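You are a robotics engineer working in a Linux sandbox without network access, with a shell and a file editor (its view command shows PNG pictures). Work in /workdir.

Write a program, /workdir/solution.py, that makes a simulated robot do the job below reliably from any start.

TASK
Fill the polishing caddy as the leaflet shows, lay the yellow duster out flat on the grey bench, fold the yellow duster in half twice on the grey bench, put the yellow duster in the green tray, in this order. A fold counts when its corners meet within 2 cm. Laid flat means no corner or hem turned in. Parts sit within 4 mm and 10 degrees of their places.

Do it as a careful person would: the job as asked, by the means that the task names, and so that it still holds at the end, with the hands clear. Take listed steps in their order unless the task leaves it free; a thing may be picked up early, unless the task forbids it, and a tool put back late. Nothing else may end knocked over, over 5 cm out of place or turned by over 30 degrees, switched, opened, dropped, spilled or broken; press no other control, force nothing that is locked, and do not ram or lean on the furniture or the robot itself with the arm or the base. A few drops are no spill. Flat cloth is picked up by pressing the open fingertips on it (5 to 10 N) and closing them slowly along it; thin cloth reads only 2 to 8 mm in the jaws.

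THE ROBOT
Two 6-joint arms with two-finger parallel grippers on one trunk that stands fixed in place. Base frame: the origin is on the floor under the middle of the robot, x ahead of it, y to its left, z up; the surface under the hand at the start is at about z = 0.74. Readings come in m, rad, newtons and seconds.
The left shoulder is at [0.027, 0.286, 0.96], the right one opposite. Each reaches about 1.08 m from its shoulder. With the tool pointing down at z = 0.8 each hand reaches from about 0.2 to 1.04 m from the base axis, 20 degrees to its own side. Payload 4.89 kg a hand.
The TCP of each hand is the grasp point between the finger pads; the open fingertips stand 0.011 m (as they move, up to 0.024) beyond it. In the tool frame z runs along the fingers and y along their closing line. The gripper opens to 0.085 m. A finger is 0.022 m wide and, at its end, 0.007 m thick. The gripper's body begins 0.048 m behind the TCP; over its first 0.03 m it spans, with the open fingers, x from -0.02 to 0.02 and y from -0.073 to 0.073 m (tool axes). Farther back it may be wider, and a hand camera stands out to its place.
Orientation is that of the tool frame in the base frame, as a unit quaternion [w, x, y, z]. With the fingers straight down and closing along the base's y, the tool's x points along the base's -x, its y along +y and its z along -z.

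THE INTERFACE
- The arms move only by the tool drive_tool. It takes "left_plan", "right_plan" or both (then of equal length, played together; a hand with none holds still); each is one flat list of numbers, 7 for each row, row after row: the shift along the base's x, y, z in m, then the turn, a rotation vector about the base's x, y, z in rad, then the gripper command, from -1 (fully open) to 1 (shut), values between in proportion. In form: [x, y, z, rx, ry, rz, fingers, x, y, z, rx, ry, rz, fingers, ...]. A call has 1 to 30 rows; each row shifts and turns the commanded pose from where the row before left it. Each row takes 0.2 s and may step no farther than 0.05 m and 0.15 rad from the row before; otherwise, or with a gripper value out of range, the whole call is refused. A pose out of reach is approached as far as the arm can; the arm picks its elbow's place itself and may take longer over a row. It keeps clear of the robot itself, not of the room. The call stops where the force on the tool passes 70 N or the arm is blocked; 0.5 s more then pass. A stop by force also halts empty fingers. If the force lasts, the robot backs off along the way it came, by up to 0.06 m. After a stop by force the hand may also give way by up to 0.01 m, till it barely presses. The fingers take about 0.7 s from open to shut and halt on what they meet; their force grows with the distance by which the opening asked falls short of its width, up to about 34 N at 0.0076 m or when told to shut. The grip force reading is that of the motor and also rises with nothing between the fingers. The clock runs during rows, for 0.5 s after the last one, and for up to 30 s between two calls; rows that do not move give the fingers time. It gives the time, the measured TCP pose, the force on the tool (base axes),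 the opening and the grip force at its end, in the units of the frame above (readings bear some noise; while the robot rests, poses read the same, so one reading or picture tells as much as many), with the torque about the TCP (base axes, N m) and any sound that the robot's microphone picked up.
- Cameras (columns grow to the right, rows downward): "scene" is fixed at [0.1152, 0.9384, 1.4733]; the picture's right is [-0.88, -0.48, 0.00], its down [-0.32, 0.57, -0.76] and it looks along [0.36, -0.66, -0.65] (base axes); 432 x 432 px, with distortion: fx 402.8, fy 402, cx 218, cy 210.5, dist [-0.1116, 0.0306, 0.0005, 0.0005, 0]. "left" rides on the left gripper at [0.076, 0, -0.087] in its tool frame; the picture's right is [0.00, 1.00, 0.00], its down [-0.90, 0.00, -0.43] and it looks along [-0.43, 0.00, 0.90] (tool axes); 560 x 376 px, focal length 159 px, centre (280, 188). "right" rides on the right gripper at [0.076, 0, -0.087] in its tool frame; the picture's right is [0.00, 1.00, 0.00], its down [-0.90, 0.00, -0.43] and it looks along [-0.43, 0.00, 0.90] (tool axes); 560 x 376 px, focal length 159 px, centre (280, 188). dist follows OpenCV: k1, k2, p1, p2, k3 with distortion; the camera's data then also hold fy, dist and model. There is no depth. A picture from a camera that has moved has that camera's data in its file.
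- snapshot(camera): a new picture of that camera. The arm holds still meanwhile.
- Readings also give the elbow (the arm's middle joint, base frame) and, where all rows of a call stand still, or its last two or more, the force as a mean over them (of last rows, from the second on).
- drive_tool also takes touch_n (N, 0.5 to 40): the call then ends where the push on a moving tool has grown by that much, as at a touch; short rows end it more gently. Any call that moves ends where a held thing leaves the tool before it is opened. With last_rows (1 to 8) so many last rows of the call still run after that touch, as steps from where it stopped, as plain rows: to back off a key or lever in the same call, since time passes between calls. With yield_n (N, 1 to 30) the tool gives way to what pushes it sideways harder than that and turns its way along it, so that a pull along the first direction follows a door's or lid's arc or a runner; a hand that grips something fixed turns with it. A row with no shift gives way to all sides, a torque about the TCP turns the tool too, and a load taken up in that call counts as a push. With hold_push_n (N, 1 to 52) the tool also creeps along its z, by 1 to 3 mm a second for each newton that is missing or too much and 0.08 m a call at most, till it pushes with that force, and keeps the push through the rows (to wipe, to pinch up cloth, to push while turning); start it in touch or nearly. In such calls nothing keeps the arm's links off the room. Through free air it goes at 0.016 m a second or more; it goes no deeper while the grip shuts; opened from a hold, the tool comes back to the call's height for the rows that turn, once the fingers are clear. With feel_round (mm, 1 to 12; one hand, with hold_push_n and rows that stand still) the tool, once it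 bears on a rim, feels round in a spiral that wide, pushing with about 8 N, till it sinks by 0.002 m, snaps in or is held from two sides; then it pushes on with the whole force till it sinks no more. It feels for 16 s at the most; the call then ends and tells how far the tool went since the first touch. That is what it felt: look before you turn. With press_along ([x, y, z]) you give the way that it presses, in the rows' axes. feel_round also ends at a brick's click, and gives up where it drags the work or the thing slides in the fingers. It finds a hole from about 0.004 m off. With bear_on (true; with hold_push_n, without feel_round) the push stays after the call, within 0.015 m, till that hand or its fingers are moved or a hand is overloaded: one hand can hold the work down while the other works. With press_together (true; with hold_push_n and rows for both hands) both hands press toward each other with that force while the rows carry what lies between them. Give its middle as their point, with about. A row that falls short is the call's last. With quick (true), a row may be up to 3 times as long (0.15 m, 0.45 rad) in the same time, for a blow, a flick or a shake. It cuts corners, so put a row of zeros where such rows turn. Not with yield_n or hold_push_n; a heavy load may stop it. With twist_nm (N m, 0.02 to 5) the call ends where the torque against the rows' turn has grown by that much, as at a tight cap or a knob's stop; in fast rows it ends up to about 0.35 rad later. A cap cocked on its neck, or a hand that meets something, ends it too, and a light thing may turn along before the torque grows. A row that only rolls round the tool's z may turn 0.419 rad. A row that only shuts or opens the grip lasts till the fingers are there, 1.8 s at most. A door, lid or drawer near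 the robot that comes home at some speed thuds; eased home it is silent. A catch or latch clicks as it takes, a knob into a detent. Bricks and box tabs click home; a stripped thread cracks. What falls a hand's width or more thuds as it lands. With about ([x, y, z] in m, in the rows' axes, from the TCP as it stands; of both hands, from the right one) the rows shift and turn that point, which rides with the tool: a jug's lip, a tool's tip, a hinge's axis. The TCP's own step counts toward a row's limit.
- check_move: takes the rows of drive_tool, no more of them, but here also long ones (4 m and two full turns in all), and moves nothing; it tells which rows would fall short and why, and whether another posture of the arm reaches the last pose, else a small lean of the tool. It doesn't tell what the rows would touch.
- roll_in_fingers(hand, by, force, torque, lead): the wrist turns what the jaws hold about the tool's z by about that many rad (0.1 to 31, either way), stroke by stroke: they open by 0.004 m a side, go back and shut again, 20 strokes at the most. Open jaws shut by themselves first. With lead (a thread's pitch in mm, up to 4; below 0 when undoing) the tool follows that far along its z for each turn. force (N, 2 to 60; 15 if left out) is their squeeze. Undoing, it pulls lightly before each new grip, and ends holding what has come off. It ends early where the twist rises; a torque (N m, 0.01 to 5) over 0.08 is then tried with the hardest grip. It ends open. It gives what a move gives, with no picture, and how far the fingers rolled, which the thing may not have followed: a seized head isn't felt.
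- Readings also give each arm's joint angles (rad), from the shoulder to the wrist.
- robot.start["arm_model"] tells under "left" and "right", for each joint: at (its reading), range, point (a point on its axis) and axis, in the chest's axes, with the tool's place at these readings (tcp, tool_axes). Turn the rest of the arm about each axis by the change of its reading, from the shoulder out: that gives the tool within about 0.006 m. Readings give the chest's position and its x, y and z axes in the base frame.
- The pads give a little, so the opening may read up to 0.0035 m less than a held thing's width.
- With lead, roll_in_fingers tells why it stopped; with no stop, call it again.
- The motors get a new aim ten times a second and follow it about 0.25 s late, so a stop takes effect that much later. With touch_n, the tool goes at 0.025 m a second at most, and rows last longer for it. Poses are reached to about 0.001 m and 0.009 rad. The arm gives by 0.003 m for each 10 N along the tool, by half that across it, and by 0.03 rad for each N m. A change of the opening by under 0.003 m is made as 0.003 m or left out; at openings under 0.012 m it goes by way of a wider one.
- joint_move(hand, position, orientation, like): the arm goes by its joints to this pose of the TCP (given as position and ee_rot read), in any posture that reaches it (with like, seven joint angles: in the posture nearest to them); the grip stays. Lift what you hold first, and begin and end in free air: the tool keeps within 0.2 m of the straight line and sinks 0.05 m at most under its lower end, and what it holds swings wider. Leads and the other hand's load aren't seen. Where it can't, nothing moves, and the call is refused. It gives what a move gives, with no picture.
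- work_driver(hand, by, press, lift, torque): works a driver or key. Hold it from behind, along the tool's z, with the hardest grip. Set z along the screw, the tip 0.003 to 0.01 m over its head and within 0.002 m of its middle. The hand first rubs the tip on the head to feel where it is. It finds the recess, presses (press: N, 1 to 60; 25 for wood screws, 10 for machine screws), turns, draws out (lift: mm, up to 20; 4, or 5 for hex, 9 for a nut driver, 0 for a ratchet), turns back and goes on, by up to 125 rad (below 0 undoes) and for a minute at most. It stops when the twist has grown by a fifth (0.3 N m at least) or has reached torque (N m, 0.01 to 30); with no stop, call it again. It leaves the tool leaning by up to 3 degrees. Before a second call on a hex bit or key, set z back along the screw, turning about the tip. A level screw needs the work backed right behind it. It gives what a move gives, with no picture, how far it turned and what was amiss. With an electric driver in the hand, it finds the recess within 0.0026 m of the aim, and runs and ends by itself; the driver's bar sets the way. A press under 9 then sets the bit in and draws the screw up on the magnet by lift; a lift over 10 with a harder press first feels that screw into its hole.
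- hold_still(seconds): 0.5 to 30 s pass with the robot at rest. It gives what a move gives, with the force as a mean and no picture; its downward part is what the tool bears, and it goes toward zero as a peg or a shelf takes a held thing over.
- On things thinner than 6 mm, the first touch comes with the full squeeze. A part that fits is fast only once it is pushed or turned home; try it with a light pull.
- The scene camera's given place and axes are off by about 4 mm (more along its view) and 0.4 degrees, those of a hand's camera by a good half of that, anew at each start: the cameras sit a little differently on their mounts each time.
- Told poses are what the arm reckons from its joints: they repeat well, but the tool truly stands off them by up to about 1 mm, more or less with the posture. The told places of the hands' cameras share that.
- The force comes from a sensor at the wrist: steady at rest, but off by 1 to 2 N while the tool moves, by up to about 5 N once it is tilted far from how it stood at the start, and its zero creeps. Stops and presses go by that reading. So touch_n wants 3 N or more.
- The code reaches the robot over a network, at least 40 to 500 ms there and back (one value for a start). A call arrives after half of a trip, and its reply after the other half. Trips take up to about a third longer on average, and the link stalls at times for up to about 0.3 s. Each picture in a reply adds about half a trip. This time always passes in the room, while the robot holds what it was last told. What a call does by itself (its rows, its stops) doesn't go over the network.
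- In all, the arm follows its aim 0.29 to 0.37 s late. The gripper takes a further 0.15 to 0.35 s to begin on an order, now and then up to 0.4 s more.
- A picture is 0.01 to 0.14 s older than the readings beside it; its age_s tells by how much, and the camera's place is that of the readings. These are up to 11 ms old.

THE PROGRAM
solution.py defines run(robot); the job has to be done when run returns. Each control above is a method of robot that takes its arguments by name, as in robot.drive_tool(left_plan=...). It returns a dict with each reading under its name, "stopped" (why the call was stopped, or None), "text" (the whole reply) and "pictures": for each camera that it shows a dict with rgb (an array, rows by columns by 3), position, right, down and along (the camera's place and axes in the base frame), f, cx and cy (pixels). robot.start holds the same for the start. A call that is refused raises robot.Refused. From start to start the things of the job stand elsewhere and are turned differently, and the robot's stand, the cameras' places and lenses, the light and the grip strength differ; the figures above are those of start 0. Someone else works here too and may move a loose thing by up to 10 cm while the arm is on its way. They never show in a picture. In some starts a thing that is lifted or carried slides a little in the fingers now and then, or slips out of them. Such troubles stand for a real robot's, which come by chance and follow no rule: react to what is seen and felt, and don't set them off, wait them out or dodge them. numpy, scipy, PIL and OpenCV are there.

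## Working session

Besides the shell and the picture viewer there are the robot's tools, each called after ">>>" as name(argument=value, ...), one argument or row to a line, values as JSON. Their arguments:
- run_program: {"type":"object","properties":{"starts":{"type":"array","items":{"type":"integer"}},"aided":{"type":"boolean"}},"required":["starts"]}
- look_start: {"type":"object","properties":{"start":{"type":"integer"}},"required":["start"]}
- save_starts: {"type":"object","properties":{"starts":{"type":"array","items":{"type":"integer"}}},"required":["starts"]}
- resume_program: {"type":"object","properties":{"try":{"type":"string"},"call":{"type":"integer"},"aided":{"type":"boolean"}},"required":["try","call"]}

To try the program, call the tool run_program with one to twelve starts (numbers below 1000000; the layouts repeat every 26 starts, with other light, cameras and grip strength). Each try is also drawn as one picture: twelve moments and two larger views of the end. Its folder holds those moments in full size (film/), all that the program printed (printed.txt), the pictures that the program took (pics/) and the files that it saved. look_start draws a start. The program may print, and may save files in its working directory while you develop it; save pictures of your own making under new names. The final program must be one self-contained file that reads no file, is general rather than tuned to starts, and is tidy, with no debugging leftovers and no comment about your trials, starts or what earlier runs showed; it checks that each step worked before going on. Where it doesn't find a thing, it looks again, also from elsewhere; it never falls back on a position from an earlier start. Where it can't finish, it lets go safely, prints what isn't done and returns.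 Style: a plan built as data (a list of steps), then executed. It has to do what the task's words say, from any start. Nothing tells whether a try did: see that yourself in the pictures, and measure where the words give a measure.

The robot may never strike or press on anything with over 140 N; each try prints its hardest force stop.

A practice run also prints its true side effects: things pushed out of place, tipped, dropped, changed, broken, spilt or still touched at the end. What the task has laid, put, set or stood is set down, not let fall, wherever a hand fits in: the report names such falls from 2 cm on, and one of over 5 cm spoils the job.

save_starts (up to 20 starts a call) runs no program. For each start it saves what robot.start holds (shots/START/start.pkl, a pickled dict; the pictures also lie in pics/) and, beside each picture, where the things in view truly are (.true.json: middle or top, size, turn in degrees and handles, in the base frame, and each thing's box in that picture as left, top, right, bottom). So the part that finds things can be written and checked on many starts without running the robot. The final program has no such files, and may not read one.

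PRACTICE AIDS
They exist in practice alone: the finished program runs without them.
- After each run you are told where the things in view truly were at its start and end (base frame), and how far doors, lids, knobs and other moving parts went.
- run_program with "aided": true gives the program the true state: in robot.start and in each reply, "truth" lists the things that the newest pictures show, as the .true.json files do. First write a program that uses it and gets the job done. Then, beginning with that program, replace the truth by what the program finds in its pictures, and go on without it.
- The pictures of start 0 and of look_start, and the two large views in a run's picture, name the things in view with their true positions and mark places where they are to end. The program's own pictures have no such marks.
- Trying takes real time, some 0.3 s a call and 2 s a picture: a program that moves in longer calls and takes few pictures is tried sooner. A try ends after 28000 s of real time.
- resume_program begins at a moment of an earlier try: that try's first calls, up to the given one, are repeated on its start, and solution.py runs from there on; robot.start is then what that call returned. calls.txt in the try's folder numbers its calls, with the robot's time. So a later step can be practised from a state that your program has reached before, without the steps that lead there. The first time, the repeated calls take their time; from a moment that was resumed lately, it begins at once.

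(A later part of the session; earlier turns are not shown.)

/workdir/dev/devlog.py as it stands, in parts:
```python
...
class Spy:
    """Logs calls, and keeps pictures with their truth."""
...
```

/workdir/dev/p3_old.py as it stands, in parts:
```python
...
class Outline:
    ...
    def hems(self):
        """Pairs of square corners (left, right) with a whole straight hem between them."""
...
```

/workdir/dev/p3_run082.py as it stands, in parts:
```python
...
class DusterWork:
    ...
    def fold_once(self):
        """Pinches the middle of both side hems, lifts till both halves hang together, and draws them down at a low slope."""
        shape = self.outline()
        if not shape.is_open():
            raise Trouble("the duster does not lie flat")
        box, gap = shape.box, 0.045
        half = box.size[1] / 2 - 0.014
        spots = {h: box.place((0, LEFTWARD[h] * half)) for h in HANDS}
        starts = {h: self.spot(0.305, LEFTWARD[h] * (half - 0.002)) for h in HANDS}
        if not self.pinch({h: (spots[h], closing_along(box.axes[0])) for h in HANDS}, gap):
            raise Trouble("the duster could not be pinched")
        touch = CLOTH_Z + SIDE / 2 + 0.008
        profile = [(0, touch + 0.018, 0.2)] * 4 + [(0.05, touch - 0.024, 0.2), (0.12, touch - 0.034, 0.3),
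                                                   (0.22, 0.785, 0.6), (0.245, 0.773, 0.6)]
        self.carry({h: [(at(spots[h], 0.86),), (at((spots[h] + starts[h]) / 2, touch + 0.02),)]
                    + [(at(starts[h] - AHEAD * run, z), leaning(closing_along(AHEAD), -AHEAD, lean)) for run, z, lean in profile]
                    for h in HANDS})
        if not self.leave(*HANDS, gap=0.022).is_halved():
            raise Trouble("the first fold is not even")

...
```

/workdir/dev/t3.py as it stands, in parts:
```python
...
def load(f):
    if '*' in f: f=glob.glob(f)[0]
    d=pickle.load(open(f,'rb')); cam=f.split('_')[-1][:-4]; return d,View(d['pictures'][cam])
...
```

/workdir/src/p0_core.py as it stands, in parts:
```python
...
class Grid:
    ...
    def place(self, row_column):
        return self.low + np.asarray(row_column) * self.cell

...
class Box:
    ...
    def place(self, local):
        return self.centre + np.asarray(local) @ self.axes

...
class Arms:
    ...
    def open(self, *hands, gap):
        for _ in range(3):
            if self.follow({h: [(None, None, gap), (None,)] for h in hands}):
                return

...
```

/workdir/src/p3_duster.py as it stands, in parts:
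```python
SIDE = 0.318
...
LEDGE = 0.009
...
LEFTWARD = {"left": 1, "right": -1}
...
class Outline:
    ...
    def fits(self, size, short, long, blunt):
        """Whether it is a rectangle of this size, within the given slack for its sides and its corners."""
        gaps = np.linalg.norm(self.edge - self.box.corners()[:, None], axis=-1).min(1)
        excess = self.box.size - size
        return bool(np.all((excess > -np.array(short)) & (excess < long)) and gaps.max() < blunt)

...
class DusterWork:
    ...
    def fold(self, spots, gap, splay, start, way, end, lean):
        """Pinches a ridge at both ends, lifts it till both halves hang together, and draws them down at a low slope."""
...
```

View /workdir/view/a.png

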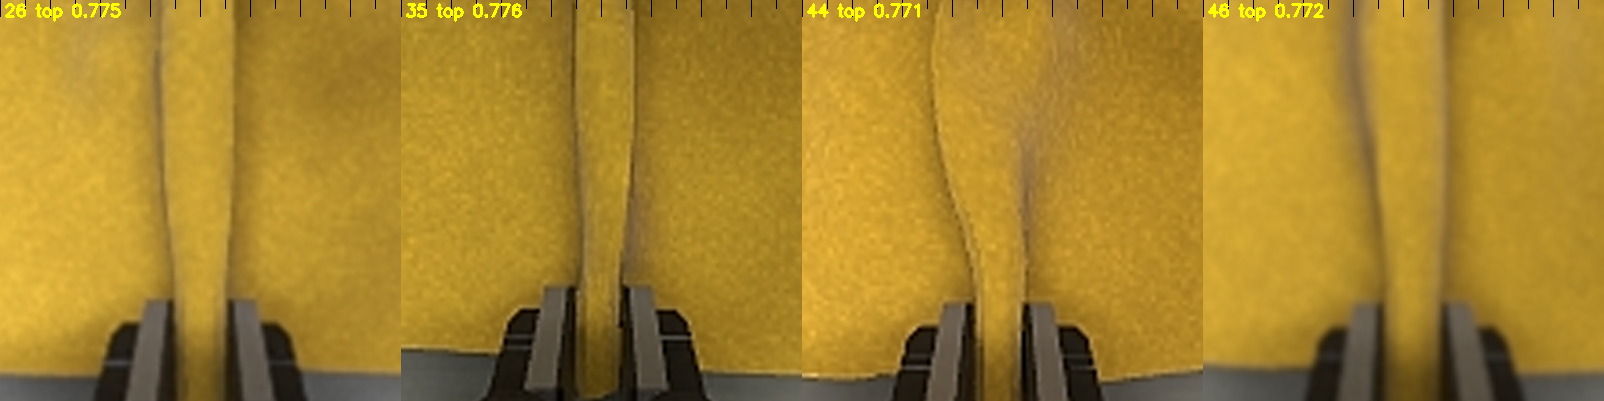

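```bash
cd /workdir; wc -l src/*.py; cat src/p3_duster.py
```

```text
  324 src/p0_core.py
  251 src/p1_sight.py
  307 src/p2_caddy.py
  515 src/p3_duster.py
   61 src/p4_plan.py
 1458 total


SIDE = 0.318
CLOTH_Z = 0.742
SHUT_Z = 0.766
LEDGE = 0.009
TRAY_SIDE = 0.23
TRAY_Z = 0.762
LEFTWARD = {"left": 1, "right": -1}
AHEAD, LEFT = np.eye(2)
FAR_CORNERS = {hand: AHEAD + LEFT * side for hand, side in LEFTWARD.items()}


def closing_along(way, usual=-0.95):
    """Fingers down and closing along a level direction, turned as near to the usual yaw as that allows."""
    return tool(usual + wrap(bearing(way) - math.pi / 2 - usual, math.pi))


def leaning(axes, way, lean):
    """The same axes with the wrist leaning toward a level direction."""
    return turn(np.cross(UP, at(way, 0)), lean) @ axes


def by_fingertips(xy, z, way, lean):
    """The pose of a shut hand that closes along a level direction and leans that way, with its fingertips here."""
    axes = leaning(closing_along(way), way, lean)
    return at(xy, z) - axes[:, 2] * tip_reach(0), axes


class Outline:
    """The duster as seen from above: its edge, a point every millimetre, and the rectangle round it."""

    def __init__(self, grid, mask):
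        contour = max(cv2.findContours(mask, cv2.RETR_EXTERNAL, cv2.CHAIN_APPROX_NONE)[0], key=cv2.contourArea)
        edge = ndimage.gaussian_filter1d(grid.place(contour[:, 0, ::-1]), 1.5, axis=0, mode="wrap")
        run = np.r_[0, np.linalg.norm(np.diff(edge, axis=0), axis=1).cumsum()]
        self.edge = np.array([np.interp(np.arange(0, run[-1], 0.001), run, values) for values in edge.T]).T
        self.share = cv2.contourArea(contour) * grid.cell ** 2 / SIDE ** 2
        inside = ndimage.distance_transform_edt(cv2.drawContours(np.zeros_like(mask), [contour], 0, 1, -1))
        self.core = grid.place(np.unravel_index(inside.argmax(), inside.shape))
        centre, size, degrees = cv2.minAreaRect(np.float32(self.edge * 1000))
        yaw = wrap(math.radians(degrees), math.pi / 2)
        swapped = round((math.radians(degrees) - yaw) / (math.pi / 2)) % 2
        self.box = Box(np.array(centre) / 1000, yaw, np.array(size[::-1] if swapped else size) / 1000)

    def tip(self, way, reach=40):
        """The point that stands out most in a direction, and the two directions in which the edge leaves it."""
        index = np.argmax(self.edge @ way)
        arms = [unit(self.edge[(index + step) % len(self.edge)] - self.edge[index]) for step in (-reach, reach)]
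        return self.edge[index], *sorted(arms, key=lambda arm: arm @ (way + 0.4 * AHEAD))

    def far_corners(self, share=0.33, lengths=(0.22, 0.36), level=0.8, bulge=0.06):
        """The two corners ahead, if the duster lies open this far, with its edge this straight between them."""
        tips = {h: self.tip(FAR_CORNERS[h])[0] for h in HANDS}
        chord = tips["left"] - tips["right"]
        beyond = ((self.edge - tips["left"]) @ heading(bearing(chord) - math.pi / 2)).max()
        if (self.share > share and lengths[0] < np.linalg.norm(chord) < lengths[1] and unit(chord)[1] > level
                and beyond < bulge and min(tip[0] for tip in tips.values()) > self.edge[:, 0].min() + 0.1):
            return tips

    def far_hem(self):
        return self.far_corners(0.57, (0.24, 0.34), 0.88, 0.022)

    def fits(self, size, short, long, blunt):
        """Whether it is a rectangle of this size, within the given slack for its sides and its corners."""
        gaps = np.linalg.norm(self.edge - self.box.corners()[:, None], axis=-1).min(1)
        excess = self.box.size - size
        return bool(np.all((excess > -np.array(short)) & (excess < long)) and gaps.max() < blunt)

    def is_open(self, blunt=0.04):
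        return self.fits(SIDE, 0.01, 0.012, blunt)

    def is_halved(self):
        return self.fits(((SIDE + LEDGE) / 2, SIDE), 0.008, (0.009, 0.012), 0.014)

    def is_quartered(self, slack=0.0):
        return self.fits(SIDE / 2, 0.01, np.array((0.015, 0.012)) + slack, 0.016 + slack)


class DusterWork:
    """Lays the duster flat between the board and the tray, folds it and puts it in the tray."""

    def __init__(self, arms, layout):
        self.arms, self.layout = arms, layout
        self.origin = self.tray = self.tray_home = None

    def spot(self, ahead, left):
        """A place on the bench, from the middle of the working space's front edge."""
        return self.origin + (ahead, left)

    def stand_by(self, hand, ahead=0.05, aside=0.4):
        """Takes a hand up and out to its own side; aside first if the other arm is over it."""
        arms = self.arms
        arms.rise(hand, 0.95)
        if arms.place(hand)[2] < 0.94:
            arms.go(hand, (arms.place(hand) + at(0.12 * LEFT * LEFTWARD[hand], 0),))
            arms.rise(hand, 0.95)
        arms.go(hand, (at(self.spot(ahead, aside * LEFTWARD[hand]), 1.0), DOWN, FULL_GAP))

    def find_tray(self):
        """The rim of the tray."""
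        arms = self.arms
        arms.rise("left", 0.95)
        for aside in (0.6, 0.75, 0.45):
            spot = self.layout.board.centre + (-0.02, aside)
            for z, reach, yaws in ((1.05, 0.35, np.arange(-45, 45, 3.0)), (1.0, 0.2, np.arange(-45, 45, 0.75))):
                view = arms.look_down_on("left", spot, z, gap=FULL_GAP)
                grid = Grid(spot - reach, spot + reach, reach / 180)
                green = view.sample(view.match("green"), grid.points(TRAY_Z))
                tray, fit = find_box(grid, green, (TRAY_SIDE, TRAY_SIDE), np.radians(yaws))
                spot = tray.centre
                if fit < 0.25:
                    break
            else:
                self.tray = tray
                return tray
        raise Trouble("the tray was not found")

    def slide_tray(self, tray, goal):
        """Slides the tray over the bench by its near wall."""
        arms = self.arms
        wall = (0.0015 - TRAY_SIDE / 2, 0)
        z = TRAY_Z - 0.011 + tip_reach(0)
        arms.move("left", (at(tray.place(wall), 0.9), tool(tray.yaw - math.pi / 2), 0.022), (at(tray.place(wall), z + 0.02),))
        arms.go("left", (at(tray.place(wall), z),), touch_n=4)
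        arms.go("left", (None, None, 0.0), (None,))
        held = arms.gap("left") > 0.0008 and arms.place("left")[2] < z + 0.004
        if held:
            steps = [Box(tray.centre + share * (goal.centre - tray.centre), tray.yaw + share * (goal.yaw - tray.yaw), tray.size)
                     for share in (0.25, 0.5, 0.75, 1)]
            arms.go("left", *[(at(box.place(wall), z), tool(box.yaw - math.pi / 2)) for box in steps], step=0.02, spin=0.08)
        arms.open("left", gap=0.022)
        arms.rise("left", 0.95)
        return held

    def find_space(self):
        """Finds the bench's front edge beside the board, where the working space begins."""
        corners = self.layout.board.corners()
        self.origin = spot = np.array([corners[:, 0].min(), corners[:, 1].max() + 0.185])
        self.stand_by("right")
        self.arms.rise("left", 0.95)
        view = self.arms.look_down_on("left", spot, 1.0, gap=FULL_GAP)
        grid = Grid(spot - (0.14, 0.17), spot + (0.1, 0.17), 0.001)
        beyond = view.sample(view.match("floor") - view.match("bench"), grid.points(BENCH_Z)).mean(1).cumsum()
        if beyond.max() < 5:
            raise Trouble("the bench's edge was not found")
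        self.origin = np.array([grid.xy[beyond.argmax(), 0, 0], spot[1]])

    def make_room(self):
        """Slides the tray until it stands square beside the working space and leaves it wide enough for the flat duster."""
        self.find_space()
        goal = Box(self.spot(0.15, 0.24 + TRAY_SIDE / 2), 0, (TRAY_SIDE, TRAY_SIDE))
        for _ in range(5):
            tray = self.find_tray()
            if np.abs(tray.corners() - goal.corners()).max() < 0.03:
                return
            if self.slide_tray(tray, goal):
                self.tray_home = self.tray_home or tray
        raise Trouble("there is no room for the duster")

    def return_tray(self):
        for _ in range(5):
            if self.tray_home is None:
                return
            tray = self.find_tray()
            if np.linalg.norm(tray.corners() - self.tray_home.corners(), axis=1).max() < 0.015:
                self.tray_home = None
            else:
                self.slide_tray(tray, self.tray_home)
        raise Trouble("the tray is not back in its place")

    def outline_in(self, view, low, high):
        grid = Grid(np.maximum(low, self.spot(0.002, -9)), high, 0.001)
        mask = np.uint8(view.sample(view.match("duster"), grid.points(CLOTH_Z)) > 0.5)
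        return Outline(grid, mask) if mask.sum() > 2000 else None

    def outline(self, hand="left", places=((0.135, 0, 1.03), (0.17, 0.3, 1.1), (0.17, -0.2, 1.1))):
        """The duster from above, looked for from each place in turn."""
        self.arms.rise(hand, 0.95)
        for ahead, left, z in places:
            view = self.arms.look_down_on(hand, self.spot(ahead, left), z, gap=FULL_GAP)
            shape = self.outline_in(view, self.spot(0, left - 0.42), self.spot(ahead + 0.24, left + 0.42))
            if shape and (abs(shape.core[1] - view.place[1]) < 0.22 or len(places) == 1):
                return shape
        raise Trouble("the duster was not found")

    def pinch(self, spots, gap):
        """Presses the open fingertips on the cloth and shuts them along it; spots hold a place and axes for each hand."""
        arms = self.arms
        arms.travel({h: [(at(xy, z) - axes[:, 2] * tip_reach(gap), axes, gap) for z in (0.86, 0.757)]
                     for h, (xy, axes) in spots.items()})
        arms.follow({h: [(arms.place(h) - 0.03 * UP,)] for h in spots}, touch_n=4)
        closing = [(None, None, opening) for opening in np.linspace(gap, 0, math.ceil(gap / 0.015) + 1)]
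        arms.follow({h: [(None,), (None,), *closing, (None,)] for h in spots}, hold_push_n=7)
        return self.tighten(*spots)

    def tighten(self, *hands):
        """Lifts the shut fingers a little; those that halted on the loose cloth with little force are shut anew."""
        arms = self.arms
        eased = {h: 0.004 * (arms.state[h + "_grasp_force"] < 16) for h in hands}
        arms.follow({h: [(arms.place(h) + 0.003 * UP,), (arms.place(h) + 0.005 * UP, None, eased[h]),
                         (arms.place(h) + 0.003 * UP, None, 0.0), (None,), (None,), (arms.place(h) + 0.014 * UP,), (None,)]
                     for h in hands})
        return self.holds(*hands)

    def holds(self, *hands):
        return all(self.arms.asked[h] == 0 and self.arms.gap(h) > 0.0012 for h in hands)

    def carry(self, paths):
        self.arms.travel(paths, step=0.03)
        if not self.holds(*paths):
            raise Trouble("the duster slipped out of the fingers")

    def release(self, *hands, gap=0.04):
        """Opens the fingers and draws them straight back."""
        arms = self.arms
        arms.open(*hands, gap=gap)
        back = {h: arms.place(h) - 0.04 * arms.axes(h)[:, 2] for h in hands}
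        apart = {h: 0.04 * unit(back[h] - np.mean(list(back.values()), axis=0)) for h in hands}
        arms.follow({h: [(back[h],), (at(back[h] + apart[h], 0.9), tool(yaw_of(arms.axes(h))))] for h in hands}, step=0.03)

    def leave(self, *hands, gap=0.04):
        """Lets go, clears the view and gives the duster's outline."""
        self.release(*hands, gap=gap)
        self.stand_by("right")
        return self.outline()

    def let_go(self):
        """Lays the duster down well within the bench if a hand still has it, and raises both hands."""
        arms = self.arms
        holding = [h for h in HANDS if self.holds(h)]
        for hand in HANDS:
            if hand not in holding:
                arms.open(hand, gap=0.04)
                self.stand_by(hand)
        if holding:
            middle = np.mean([arms.place(h)[:2] for h in holding], axis=0)
            spots = ((middle, 0.98), (self.spot(0.22, 0), 1.05), (self.spot(0.2, 0), 0.9), (self.spot(0.13, 0), 0.79))
            arms.follow({h: [(at(arms.place(h)[:2] - middle + xy, z),) for xy, z in spots] for h in holding}, step=0.03)
            self.release(*holding)
        for hand in holding:
            self.stand_by(hand)

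    def hanging_length(self, yaw):
        """Turns the left hand, and gives how far the duster then seems to hang from it in the right hand's picture."""
        self.carry({"left": [(None, tool(yaw))] + [(None,)] * 3})
        view = self.arms.look("right")
        aside, depth = np.meshgrid(np.arange(-0.14, 0.14, 0.002), np.arange(0.1, 0.5, 0.002))
        points = self.arms.place("left") + np.dstack([aside, 0 * aside, -depth])
        yellow = view.sample(view.match("duster in shade"), points) > 0.8
        labels, count = ndimage.label(yellow)
        if not count:
            raise Trouble("the duster does not hang from the hand")
        return depth[labels == np.bincount(labels[yellow]).argmax()].max() - tip_reach(0)

    def trail(self):
        """Draws the duster out to the left from the left hand, its lowest corner turned to the rear so that it lies free."""
        arms, start = self.arms, self.spot(0.15, -0.1)
        self.carry({"left": [(at(arms.place("left"), 1.05),), (at(start, 1.24),)]})
        arms.move("right", (at(start, 1.02) + (-0.06, -0.3, 0), tool(math.pi / 2, 1.1)))
        seeming, yaw = max((self.hanging_length(yaw), yaw) for yaw in np.linspace(-2.5, 2.5, 5))
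        length = seeming - 0.02
        run = np.clip(length - 0.05, 0.05, 0.2)
        profile = ((0, 0.06), (0, 0.025), (0, 0.025), (0.1, -0.03), (0.1 + run, -0.03 - 0.9 * run))
        self.carry({"left": [(at(start + LEFT * left, SHUT_Z + length + rise), tool(yaw)) for left, rise in profile]})
        return length

    def make_way(self, hand, spot):
        """Where the other hand waits with its corner near the spot that this hand goes to, it leans away."""
        arms, other = self.arms, "left" if hand == "right" else "right"
        if not self.holds(other):
            return
        tips = arms.fingertips(other)
        away, aside = tips[:2] - spot, heading(bearing(spot - SHOULDERS[hand]) - LEFTWARD[hand] * math.pi / 2)
        if np.linalg.norm(away) < 0.11 or away @ aside < 0.09:
            raise Trouble("the other hand is in the way")
        if np.linalg.norm(away) < 0.18:
            axes = leaning(tool(yaw_of(arms.axes(other))), away, 0.6)
            self.carry({other: [(tips + 0.006 * UP - axes[:, 2] * tip_reach(0), axes)]})

    def take_tips(self, ways):
        """Pinches, with each hand named, the corner that lies farthest in its direction."""
        for gap, inset, least in ((0.04, 0.006, 0.0017), (0.05, 0.012, 0.0017), (0.065, 0.016, 0.0)):
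            shape = self.outline() if "left" in ways else self.outline("right", [(0.135, -0.14, 0.98)])
            spots = {}
            for hand, way in ways.items():
                tip, along, across = shape.tip(way)
                inward = unit(across - along * (across @ along))
                width = (gap / 2 + inset) * math.tan(min(math.acos(np.clip(along @ across, -1, 1)), 1.3))
                spot = tip + along * (gap / 2 + inset) + inward * min(0.008 + inset, width / 2)
                spots[hand] = spot, closing_along(along, -0.95 * LEFTWARD[hand])
                self.make_way(hand, spot)
            if self.pinch(spots, gap) and min(self.arms.gap(h) for h in ways) > least:
                return
            self.release(*ways)
            if len(ways) > 1:
                self.stand_by("right")
        raise Trouble("the corner could not be pinched")

    def take_ends(self, shape):
        """Takes the corner that stands out most in the left hand, and the one that then trails last in the right."""
        level = (shape.edge[:, 0] > self.origin[0] + 0.03) & (np.abs(self.tray.outside(shape.edge) - 0.02) > 0.04)
        way = unit(max([shape.core + 0.001 * AHEAD, *shape.edge[level]] - shape.core, key=np.linalg.norm))
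        for _ in range(3):
            self.take_tips({"left": way})
            if self.trail() > 0.25:
                self.take_tips({"right": -LEFT})
                return
            self.release("left")
            self.stand_by("right")
            way = -LEFT
        raise Trouble("no corner came free")

    def spread(self, end, depth=None):
        """Lifts the duster in both hands, draws it taut and lays it on the bench toward the robot."""
        arms = self.arms
        yaws = {h: math.pi / 2 * (1 if h == "right" and yaw_of(arms.axes(h)) > -0.8 else -1) for h in HANDS}

        def abreast(span, *steps):
            splay = np.interp(span, (0.11, 0.2), (0.55, 0.2))
            return {h: [(at(self.spot(ahead, 0) + heading(angle) * LEFTWARD[h] * span / 2, z),
                         leaning(leaning(tool(yaws[h]), heading(angle) * LEFTWARD[h], splay), -AHEAD, 1.3 * max(ahead, 0)))
                        for ahead, z, angle in steps] for h in HANDS}

        apart, level = arms.place("left") - arms.place("right"), math.pi / 2
        self.carry(abreast(np.linalg.norm(apart) - 0.008, (0.16, 0.93, bearing(apart)),
                           (0.18, 1.0, (bearing(apart) + level) / 2), (0.2, 1.09, level)))
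        arms.follow(abreast(0.43, (0.2, 1.09, level)), touch_n=3.5)
        span = np.linalg.norm(arms.place("left") - arms.place("right")) - 0.008
        top = SHUT_Z + 0.015 + (depth or min(0.305, SIDE ** 2 / (span + 0.05) - 0.01))
        profile = ((0.2, 1.09), (0.31, 1.09), (0.31, top), (0.31, top), (0.21, top - 0.055),
                   (end, max(0.775, top - 0.265 + end)), (end, 0.775))
        self.carry(abreast(span, *((ahead, z, level) for ahead, z in profile)))
        return span

    def hem_spots(self, hem, inward, sideways):
        """A spot inside each corner of the far hem, and the direction from that hem into the cloth."""
        along = unit(hem["left"] - hem["right"])
        into = np.array([-along[1], along[0]])
        return {h: hem[h] + into * inward - along * LEFTWARD[h] * sideways for h in HANDS}, into

    def shake_out(self, hem):
        """Lays the duster down by its far corners, which then unfold over the bench's edge, and wipes it back up."""
        arms = self.arms
        spots, into = self.hem_spots(hem, 0.028, 0.014)
        if not self.pinch({h: (spots[h], closing_along(into, -math.pi / 2)) for h in HANDS}, 0.045):
            raise Trouble("the corners could not be pinched")
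        self.spread(-0.03, SIDE - 0.048)
        hem = self.leave(*HANDS, gap=0.045).far_corners(0.57, (0.22, 0.34), 0.88, 0.035)
        if hem:
            spots, _ = self.hem_spots(hem, 0.022, 0.03)
            span = np.linalg.norm(spots["left"] - spots["right"])
            arms.travel({h: [(at(spots[h], 0.88), DOWN, 0.03), (at(spots[h], 0.772),)] for h in HANDS})
            arms.follow({h: [(at(spots[h], 0.755),)] for h in HANDS}, touch_n=3)
            ends = {h: at(self.spot(SIDE - 0.01, LEFTWARD[h] * span / 2), arms.place(h)[2]) for h in HANDS}
            arms.follow({h: [(None,), (None,), (ends[h],)] for h in HANDS}, step=0.015, hold_push_n=4)
            self.release(*HANDS, gap=0.03)
            self.stand_by("right")

    def lay_flat(self):
        """Passes the duster from corner to corner until a whole hem lies free, and then shakes it out."""
        passed_on = False
        for rounds_left in range(16, -1, -1):
            shape = self.outline()
            if self.holds("right") and (passed_on or shape.far_corners() or not rounds_left):
                shape = self.leave("right")
            if shape.is_open():
                return
            if not rounds_left:
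                break
            if shape.far_hem():
                self.shake_out(shape.far_hem())
                continue
            passed_on = self.holds("right")
            if passed_on:
                try:
                    self.take_tips({"left": AHEAD - 0.1 * LEFT})
                except Trouble:
                    continue
            elif shape.far_corners():
                self.take_tips(FAR_CORNERS)
            else:
                self.take_ends(shape)
            self.spread(0.06)
            self.release("left")
        raise Trouble("the duster does not lie flat")

    def is_sharp(self, corner, inward):
        """Whether a corner of the square shows from close above as a sharp one."""
        view = self.arms.look_down_on("left", corner, 0.88, -math.pi / 2, FULL_GAP)
        near = self.outline_in(view, corner - 0.07, corner + 0.07)
        return bool(near) and np.dot(*near.tip(-inward, 15)[1:]) > -0.4

    def stroke(self, edge, inward, depth):
        """Strokes a curled edge outward with the shut fingers and presses it down."""
        arms, z, start = self.arms, BENCH_Z + 0.007 + tip_reach(0), edge + max(0.055, 0.025 + 2 * depth) * inward
        arms.move("left", (at(start, 0.88), DOWN, 0.0), (at(start, z),))
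        arms.go("left", (at(edge + 0.014 * inward, z),), step=0.015)
        arms.go("left", (at(edge + 0.014 * inward, z - 0.012),), touch_n=4)
        arms.rise("left", 0.88)

    def stretch(self, edge, inward, depth):
        """Presses the fingers on the cloth and opens them, so that one holds it while the other wipes over a curled edge."""
        arms, length = self.arms, np.clip(0.018 + 2 * depth, 0.048, 0.08)
        start = edge + length * inward
        arms.move("left", (at(start, 0.88), closing_along(inward), 0.0), (at(start, 0.762 + tip_reach(0)),))
        arms.go("left", (at(start, 0.755),), touch_n=3)
        z = arms.place("left")[2]
        wipe = [(at(start - inward * gap / 2, z), None, gap) for gap in np.arange(0.008, length + 0.002, 0.008)]
        arms.go("left", (None,), (None,), *wipe, (None,), (None,), hold_push_n=7)
        arms.rise("left", 0.88)

    def flatten(self, shape, corner):
        """Works on a corner until it is sharp; False if it stays curled."""
        inward, depth = unit(shape.box.centre - corner), np.linalg.norm(shape.edge - corner, axis=1).min()
        for remedy in (self.stroke, self.stretch):
            if depth < 0.016 and self.is_sharp(corner, inward):
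                return True
            remedy(corner, inward, depth)
            depth = np.linalg.norm(self.outline().edge - corner, axis=1).min()
        return depth < 0.016 and self.is_sharp(corner, inward)

    def smooth_corners(self):
        """Flattens every corner; shaking the duster out anew turns it over, and brings one that is tucked under on top."""
        for last in (False, False, False, True):
            shape = self.outline()
            sharp = all(self.flatten(shape, corner) for corner in shape.box.corners())
            shape = self.outline()
            if sharp and shape.is_open(0.016):
                return
            if shape.far_hem() and not last:
                self.shake_out(shape.far_hem())
            self.lay_flat()
        raise Trouble("a corner stays turned in")

    def fold(self, spots, gap, splay, start, way, end, lean):
        """Pinches a ridge at both ends, lifts it till both halves hang together, and draws them down at a low slope."""
        arms = self.arms

        def splayed(along):
            return {h: leaning(closing_along((along[1], -along[0])), along * LEFTWARD[h], splay) for h in HANDS}

        axes = splayed(unit(spots["left"] - spots["right"]))
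        if not self.pinch({h: (spots[h], axes[h]) for h in HANDS}, gap):
            raise Trouble("the duster could not be pinched")
        along, span = np.abs(way[::-1]), np.linalg.norm(arms.place("left") - arms.place("right")) - 0.004
        starts, axes = {h: start + along * LEFTWARD[h] * span / 2 for h in HANDS}, splayed(along)
        touch = CLOTH_Z + SIDE / 2 + 0.02 - 0.27 * gap
        profile = [(0, touch + 0.018, 0.2)] * 4 + [(0.05, touch - 0.024, 0.2), (0.12, touch - 0.034, 0.3),
                                                   (end - 0.025, 0.785, lean), (end, 0.773, lean)]
        self.carry({h: [(at(arms.place(h), 0.86),), (at((arms.place(h)[:2] + starts[h]) / 2, touch + 0.02),)]
                    + [(at(starts[h] + way * run, z), leaning(axes[h], way, tilt)) for run, z, tilt in profile]
                    for h in HANDS})
        return self.leave(*HANDS, gap=0.022)

    def fold_once(self):
        """Folds between the side hems, so that the lower layer stands out a little at the far edge."""
        shape = self.outline()
        if not shape.is_open():
            raise Trouble("the duster does not lie flat")
        box = shape.box
        spots = {h: box.place((LEDGE / 2 + 0.001, LEFTWARD[h] * (box.size[1] / 2 - 0.014))) for h in HANDS}
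        if not self.fold(spots, 0.045, 0.0, self.spot(0.305, 0), -AHEAD, 0.245, 0.6).is_halved():
            raise Trouble("the first fold is not even")

    def fold_again(self):
        """Folds between the first fold and the far edge, where the fingertips bear on the lower layer's ledge."""
        shape = self.outline()
        if not shape.is_halved():
            raise Trouble("the first fold has not held")
        box = shape.box
        middle = box.local(shape.edge)[np.abs(box.local(shape.edge)[:, 1]) < 0.03, 0]
        spots = {"left": box.place((middle.max() - 0.013, -0.005)), "right": box.place((middle.min() + 0.018, -0.005))}
        if not self.fold(spots, 0.06, 0.35, self.spot(0.115, -0.168), LEFT, 0.225, 0.3).is_quartered():
            raise Trouble("the second fold is not even")

    def lead(self, box, profile):
        """Takes the left fingertips along a rectangle's middle; each point is (way to the left, height, lean)."""
        self.carry({"left": [by_fingertips(box.place((0.002, left)), z, box.axes[1], lean) for left, z, lean in profile]})

    def take_fold(self, box, gap):
        """Pins the folded duster with one fingertip, and draws the other over the bench against its last fold."""
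        arms, way = self.arms, at(box.axes[1], 0)
        axes = leaning(closing_along(way), way, 0.15)
        middle = at(box.place((0.002, box.size[1] / 2 + 0.008 - gap / 2)), BENCH_Z) - axes[:, 2] * tip_reach(gap)
        arms.move("left", (middle + 0.12 * UP, axes, gap), (middle + 0.025 * UP,))
        arms.go("left", (middle - 0.005 * UP,), touch_n=4)
        closing = [(arms.place("left") - way * (gap - opening) / 2, None, opening) for opening in np.linspace(gap, 0, 4)]
        arms.go("left", (None,), (None,), *closing, (None,), hold_push_n=7)
        if self.tighten("left") and arms.gap("left") > 0.0023:
            return True
        self.release("left")
        return False

    def put_in_tray(self):
        """Takes the duster by its last fold and draws it over the rim, so low that its layers stay on each other."""
        tray = self.find_tray()
        for gap in (0.036, 0.04, 0.046):
            box = self.outline().box
            if self.take_fold(box, gap):
                held = box.local(self.arms.fingertips("left"))[1]
                self.lead(tray, [(-0.19, 0.79, 0.5), (-0.13, 0.835, 0.4), (-0.008, 0.835, 0.4), (held - 0.013, 0.784, 0.5),
                                 (held + 0.003, 0.756, 0.6)])
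                self.release("left", gap=0.022)
                self.check_tray()
                return
        raise Trouble("the folded duster could not be gripped")

    def check_tray(self):
        tray = self.find_tray()
        shape = self.outline_in(self.arms.look("left"), tray.centre - 0.25, tray.centre + 0.25)
        if not shape or tray.outside(shape.edge).max() > 0:
            raise Trouble("the duster is not in the tray")
        if not shape.is_quartered(0.004):
            raise Trouble("the duster has not stayed folded")
```

```bash
cd /workdir; cat src/p4_plan.py; cat dev/run_b2.py; cat dev/mkfinal.sh dev/mkfull.sh
```

```text
Step = collections.namedtuple("Step", "name action recover needs again")
LEAFLET_ORDER = (WOOL, TIN, CREAM, RED, BRUSH, OIL, POLISH)
TRIES = 7
PATIENCE = 2400


def plan(caddy, duster):
    """The job. Each step checks its own result, and names the step it needs and the one to go back to if it fails."""
    find, check, room, back = "find the caddy", "check the caddy", "make room on the bench", "slide the tray back"
    flat, once, twice = "lay the duster flat", "fold the duster once", "fold the duster a second time"
    tray = "put the duster in the tray"
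    return [
        Step(find, caddy.find_caddy, caddy.raise_hands, None, find),
        *(Step(f"put the {part.name} in the caddy", functools.partial(caddy.fill, part),
               functools.partial(caddy.let_go, part), find, None) for part in LEAFLET_ORDER),
        Step(check, caddy.check, caddy.raise_hands, find, None),
        Step(room, duster.make_room, duster.let_go, find, room),
        Step(flat, duster.lay_flat, duster.let_go, room, room),
        Step("smooth the duster's corners", duster.smooth_corners, duster.let_go, flat, None),
        Step(once, duster.fold_once, duster.let_go, flat, room),
        Step(twice, duster.fold_again, duster.let_go, once, room),
        Step(tray, duster.put_in_tray, duster.let_go, twice, room),
        Step(back, duster.return_tray, duster.let_go, find, back),
        Step("check the duster in the tray", duster.check_tray, duster.let_go, tray, room),
        Step("take the hands away", caddy.raise_hands, caddy.raise_hands, None, None),
    ]


def attempt(name, action):
    """Whether an action came to its end; says why if it did not."""
    try:
        action()
    except (Trouble, ValueError, IndexError) as trouble:
        print(f"{name}: {trouble}")
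        return False
    return True


def run(robot):
    arms = Arms(robot)
    caddy = CaddyWork(arms)
    steps = plan(caddy, DusterWork(arms, caddy.layout))
    names = [step.name for step in steps]
    done, failures, index = set(), collections.Counter(), 0
    while index < len(steps):
        step = steps[index]
        index += 1
        if step.needs and step.needs not in done:
            continue
        if attempt(step.name, step.action):
            done.add(step.name)
            continue
        attempt("letting go", step.recover)
        failures[step.name] += 1
        if step.again and failures[step.name] < TRIES and arms.state["time"] < PATIENCE:
            index = names.index(step.again)
            done -= set(names[index:])
    undone = [name for name in names if name not in done]
    print("Not done: " + "; ".join(undone) + "." if undone else "The job is done.")
CAP=2300
def traced(robot,cls,names):
    for n in names:
        def w(f,n=n):
            def g(self,*a,**k):
                if _time.time()-robot.t0>CAP: raise RuntimeError('dev cap')
                if cls is DusterWork: robot.cloth=True
                robot.note('>',n,*[x.name if isinstance(x,Part) else (x.part.name,x.centre.round(3).tolist(),x.axis.round(2).tolist(),round(float(x.fit),2)) for x in a if isinstance(x,(Part,Pose))])
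                try: r=f(self,*a,**k)
                except (Trouble,ValueError,IndexError) as t:
                    robot.note('!!',n,type(t).__name__ if not isinstance(t,Trouble) else '',t)
                    if n in BRIEF: brief(robot,n+' FAILED')
                    raise
                if isinstance(r,Outline):
                    robot.note('<',n,'box',r.box.centre,round(r.box.yaw,3),r.box.size,'share',round(r.share,3),'gaps',mm(np.linalg.norm(r.edge - r.box.corners()[:, None], axis=-1).min(1)),'hem',bool(r.far_hem()),'broad',bool(r.far_corners()))
                elif n=='find_tray':
                    t=robot.thing('green tray'); robot.note('<',n,r.centre,round(math.degrees(r.yaw),1),'true',t and (t['centre'],(t['yaw']+45)%90-45))
                elif isinstance(r,Pose): robot.note('<',n,r.centre.round(3).tolist(),round(float(r.fit),2))
                elif isinstance(r,Box): pass
                elif r is not None: robot.note('<',n,r,*([robot.rd[h+'_finger_gap'] for h in HANDS] if n in('pinch','scoop','take_fold') else []))
                if n=='find_space': robot.note('origin',self.origin)
                if n in BRIEF: brief(robot,n)
                if n=='check': print('caddy t',round(robot.rd['time']),'real',round(_time.time()-robot.t0))
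                return r
            g.__name__=n; return g
        setattr(cls,n,w(getattr(cls,n)))
BRIEF=('smooth_corners','fold_once','fold_again','put_in_tray','check_tray')
def brief(robot,tag):
    d=robot.thing('yellow duster')
    if d:
        o=np.array(d['own_corners']); D=sorted(round(1000*np.linalg.norm(o[i]-o[j])) for i in range(4) for j in range(i))
        print(tag,'t',round(robot.rd['time']),D[:2] if D[2]>200 and D[0]<200 else D[-1] if D[-1]<200 else D[:4]); robot.note('=',tag,d['lies_open'],d['top_z'],D,mm(o-o.mean(0)))

_carry=DusterWork.carry; _fold=DusterWork.fold
def fold(self,spots,gap,splay,*more):
    robot=self.arms.robot
    if splay:
        o0=own(robot); c=o0.mean(0); order=np.lexsort((-o0[:,0],-np.sign(o0[:,1]-c[1])))
        def carry(paths):
            del self.carry
            robot.snapshot(camera='left'); print(' ledge',mm(o0[order][::2,0]-o0[order][1::2,0]),'moved UL TL UR TR',mm((own(robot)-o0)[order][:,:2]),[self.arms.gap(h) for h in HANDS],'snap',robot.k)
            self.carry(paths)
        self.carry=carry
    try: s=_fold(self,spots,gap,splay,*more)
    finally: self.__dict__.pop('carry',None)
    if splay:
        o=own(robot); print(' laid',mm((o-o.mean(0))[order]),'top',robot.thing('yellow duster')['top_z'],'box',mm(s.box.size),mm(np.linalg.norm(s.edge-s.box.corners()[:,None],axis=-1).min(1)),'snap',robot.k,'oy',mm(self.origin))
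    return s
DusterWork.fold=fold
_plan=plan
def plan(caddy,duster):
    def more():
        if _time.time()-caddy.arms.robot.t0<CAP-900: raise Trouble('dev: once more')
    steps=_plan(caddy,duster)
    return steps[:1]+steps[9:-3]+[Step('more',more,duster.let_go,'put the duster in the tray','make room on the bench')]+steps[-3:]
_run=run
def run(robot):
    robot=Spy(robot); robot.cloth=False
    traced(robot,DusterWork,['find_space','find_tray','slide_tray','outline','outline_in','pinch','let_go','hanging_length','trail','take_tips','take_ends','spread','shake_out','is_sharp','stroke','stretch','lay_flat','smooth_corners','fold_once','fold_again','take_fold','put_in_tray','check_tray'])
    try: _run(robot)
    except RuntimeError as e: print('CAP',e)
    print('end t',round(robot.rd['time']),'real',round(_time.time()-robot.t0))
#!/bin/bash
cd /workdir; cat src/p0_core.py src/p1_sight.py src/p2_caddy.py src/p3_duster.py src/p4_plan.py > solution.py && python -c "import solution" && wc -l solution.py
#!/bin/bash
cd /workdir; cat src/p0_core.py src/p1_sight.py src/p2_caddy.py src/p3_duster.py src/p4_plan.py dev/devlog.py dev/cl2.py dev/${1:-run_full}.py > solution.py && python -c "import solution"
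```

```bash
cd /workdir; cp src/p3_duster.py dev/p3_run086.py
python - <<'E'
import re
p='src/p3_duster.py'; s=open(p).read()
s=s.replace("LEDGE = 0.009\n","")
s=s.replace("self.fits(((SIDE + LEDGE) / 2, SIDE), 0.008, (0.009, 0.012), 0.014)","self.fits((SIDE / 2, SIDE), 0.008, 0.012, 0.014)")
s=s.replace("np.array((0.015, 0.012)) + slack, 0.016 + slack)","np.array((0.015, 0.012)) + slack, 0.02 + slack)")
s=s.replace('"""Folds between the side hems, so that the lower layer stands out a little at the far edge."""','"""Folds along the line between the middles of the side hems."""')
s=s.replace("box.place((LEDGE / 2 + 0.001, LEFTWARD[h]","box.place((0, LEFTWARD[h]")
s=s.replace("self.fold(spots, 0.045, 0.0,","self.fold(spots, 0.048, 0.0,")
s=s.replace('''"""Folds between the first fold and the far edge, where the fingertips bear on the lower layer's ledge."""''','"""Folds along the line from the middle of the first fold to the middle of the far hems."""')
s=s.replace("middle.max() - 0.013, -0.005","middle.max() - 0.013, 0").replace("middle.min() + 0.018, -0.005","middle.min() + 0.018, 0")
s=s.replace("self.fold(spots, 0.06, 0.35,","self.fold(spots, 0.05, 0.35,")
open(p,'w').write(s)
p='dev/run_b2.py'; s=open(p).read()
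s=s.replace("CAP=2300","CAP=2050")
s=s.replace("""    if splay:
        o0=own""","""    if splay:
        robot.nf=getattr(robot,'nf',int(robot.rd0sum))+1; gap=(0.05,0.0725)[robot.nf%2]; print(' GAP',gap)
        o0=own""")
s=s.replace("robot=Spy(robot); robot.cloth=False","rd0=int(abs(robot.start['left_position'][0])*1e4+0.5); robot=Spy(robot); robot.cloth=False; robot.rd0sum=rd0")
s=s.replace("CAP-900","CAP-700")
open(p,'w').write(s)
E
grep -n "LEDGE" src/*.py; sed -n 1,60p dev/devlog.py; bash dev/mkfull.sh run_b2; ls shots | head -50 | tr '\n' ' '; python - <<'E'
import pickle,glob
for f in sorted(glob.glob('/workdir/shots/*/start.pkl'),key=lambda f:int(f.split('/')[-2])):
    d=pickle.load(open(f,'rb')); print(f.split('/')[-2],int(abs(d['left_position'][0])*1e4+0.5)%2,end='; ')
E
```

```text
# ---------------------------------------------------------------- dev only
import json as _json, time as _time, pickle as _pickle
class Spy:
    """Logs calls, and keeps pictures with their truth."""
    def __init__(s, robot):
        s.r = robot; s.start = robot.start; s.Refused = robot.Refused; s.n = 0; s.t0 = _time.time(); s.last = s.rd = robot.start; s.k = 0
        s.log = open('log.txt', 'w')
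    def __getattr__(s, name):
        f = getattr(s.r, name)
        def call(**kw):
            r = f(**kw); s.n += 1
            if name == 'check_move': return r
            s.last = r
            if 'time' in r: s.rd = r
            o = {k: (len(v) // 7 if k.endswith('_plan') else v) for k, v in kw.items()}
            hs = [h for h in ('left', 'right') if h + '_plan' in kw or kw.get('hand') == h]
            line = f"#{s.n} t={r.get('time','')} real={_time.time()-s.t0:.0f} {name} {o} " + ' '.join(f"{h}:p={r[h+'_position']} F={r[h+'_wrist_force']} gap={r[h+'_finger_gap']} gf={r[h+'_grasp_force']}" for h in hs)
            if r.get('stopped'): line += ' STOP ' + r['stopped'][:110]
            extra = [l for l in r['text'].split('\n') if not l.startswith(('left', 'right', 'chest', 'time', 'taken', 'stopped in'))]
            if extra: line += ' TEXT ' + ' | '.join(extra)[:300]
            if name == 'snapshot':
                s.k += 1
                _pickle.dump({**s.rd, **r}, open(f'snap{s.k:03d}_{kw["camera"]}.pkl', 'wb'))
                line += f' snap{s.k:03d}'
                d = s.thing('yellow duster')
                if d and s.cloth: line += f" open={d['lies_open']} top={d['top_z']} own={d['own_corners']}"
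            s.log.write(line + '\n'); s.log.flush()
            return r
        return call
    cloth = True
    def thing(s, name):
        for t in s.last.get('truth') or []:
            if t['name'] == name: return t
    def note(s, *a):
        s.log.write('   ' + ' '.join(str(np.round(x, 4).tolist()) if isinstance(x, (np.ndarray, float)) else str(x) for x in a) + '\n'); s.log.flush()
0 1 10 11 12 13 14 15 16 17 18 19 2 20 21 22 23 24 25 26 27 28 29 3 30 31 4 5 6 7 8 9 0 0; 1 0; 2 1; 3 1; 4 1; 5 1; 6 0; 7 0; 8 0; 9 1; 10 1; 11 1; 12 1; 13 1; 14 0; 15 0; 16 1; 17 1; 18 0; 19 1; 20 0; 21 1; 22 1; 23 0; 24 0; 25 1; 26 1; 27 0; 28 0; 29 0; 30 0; 31 1; 
```

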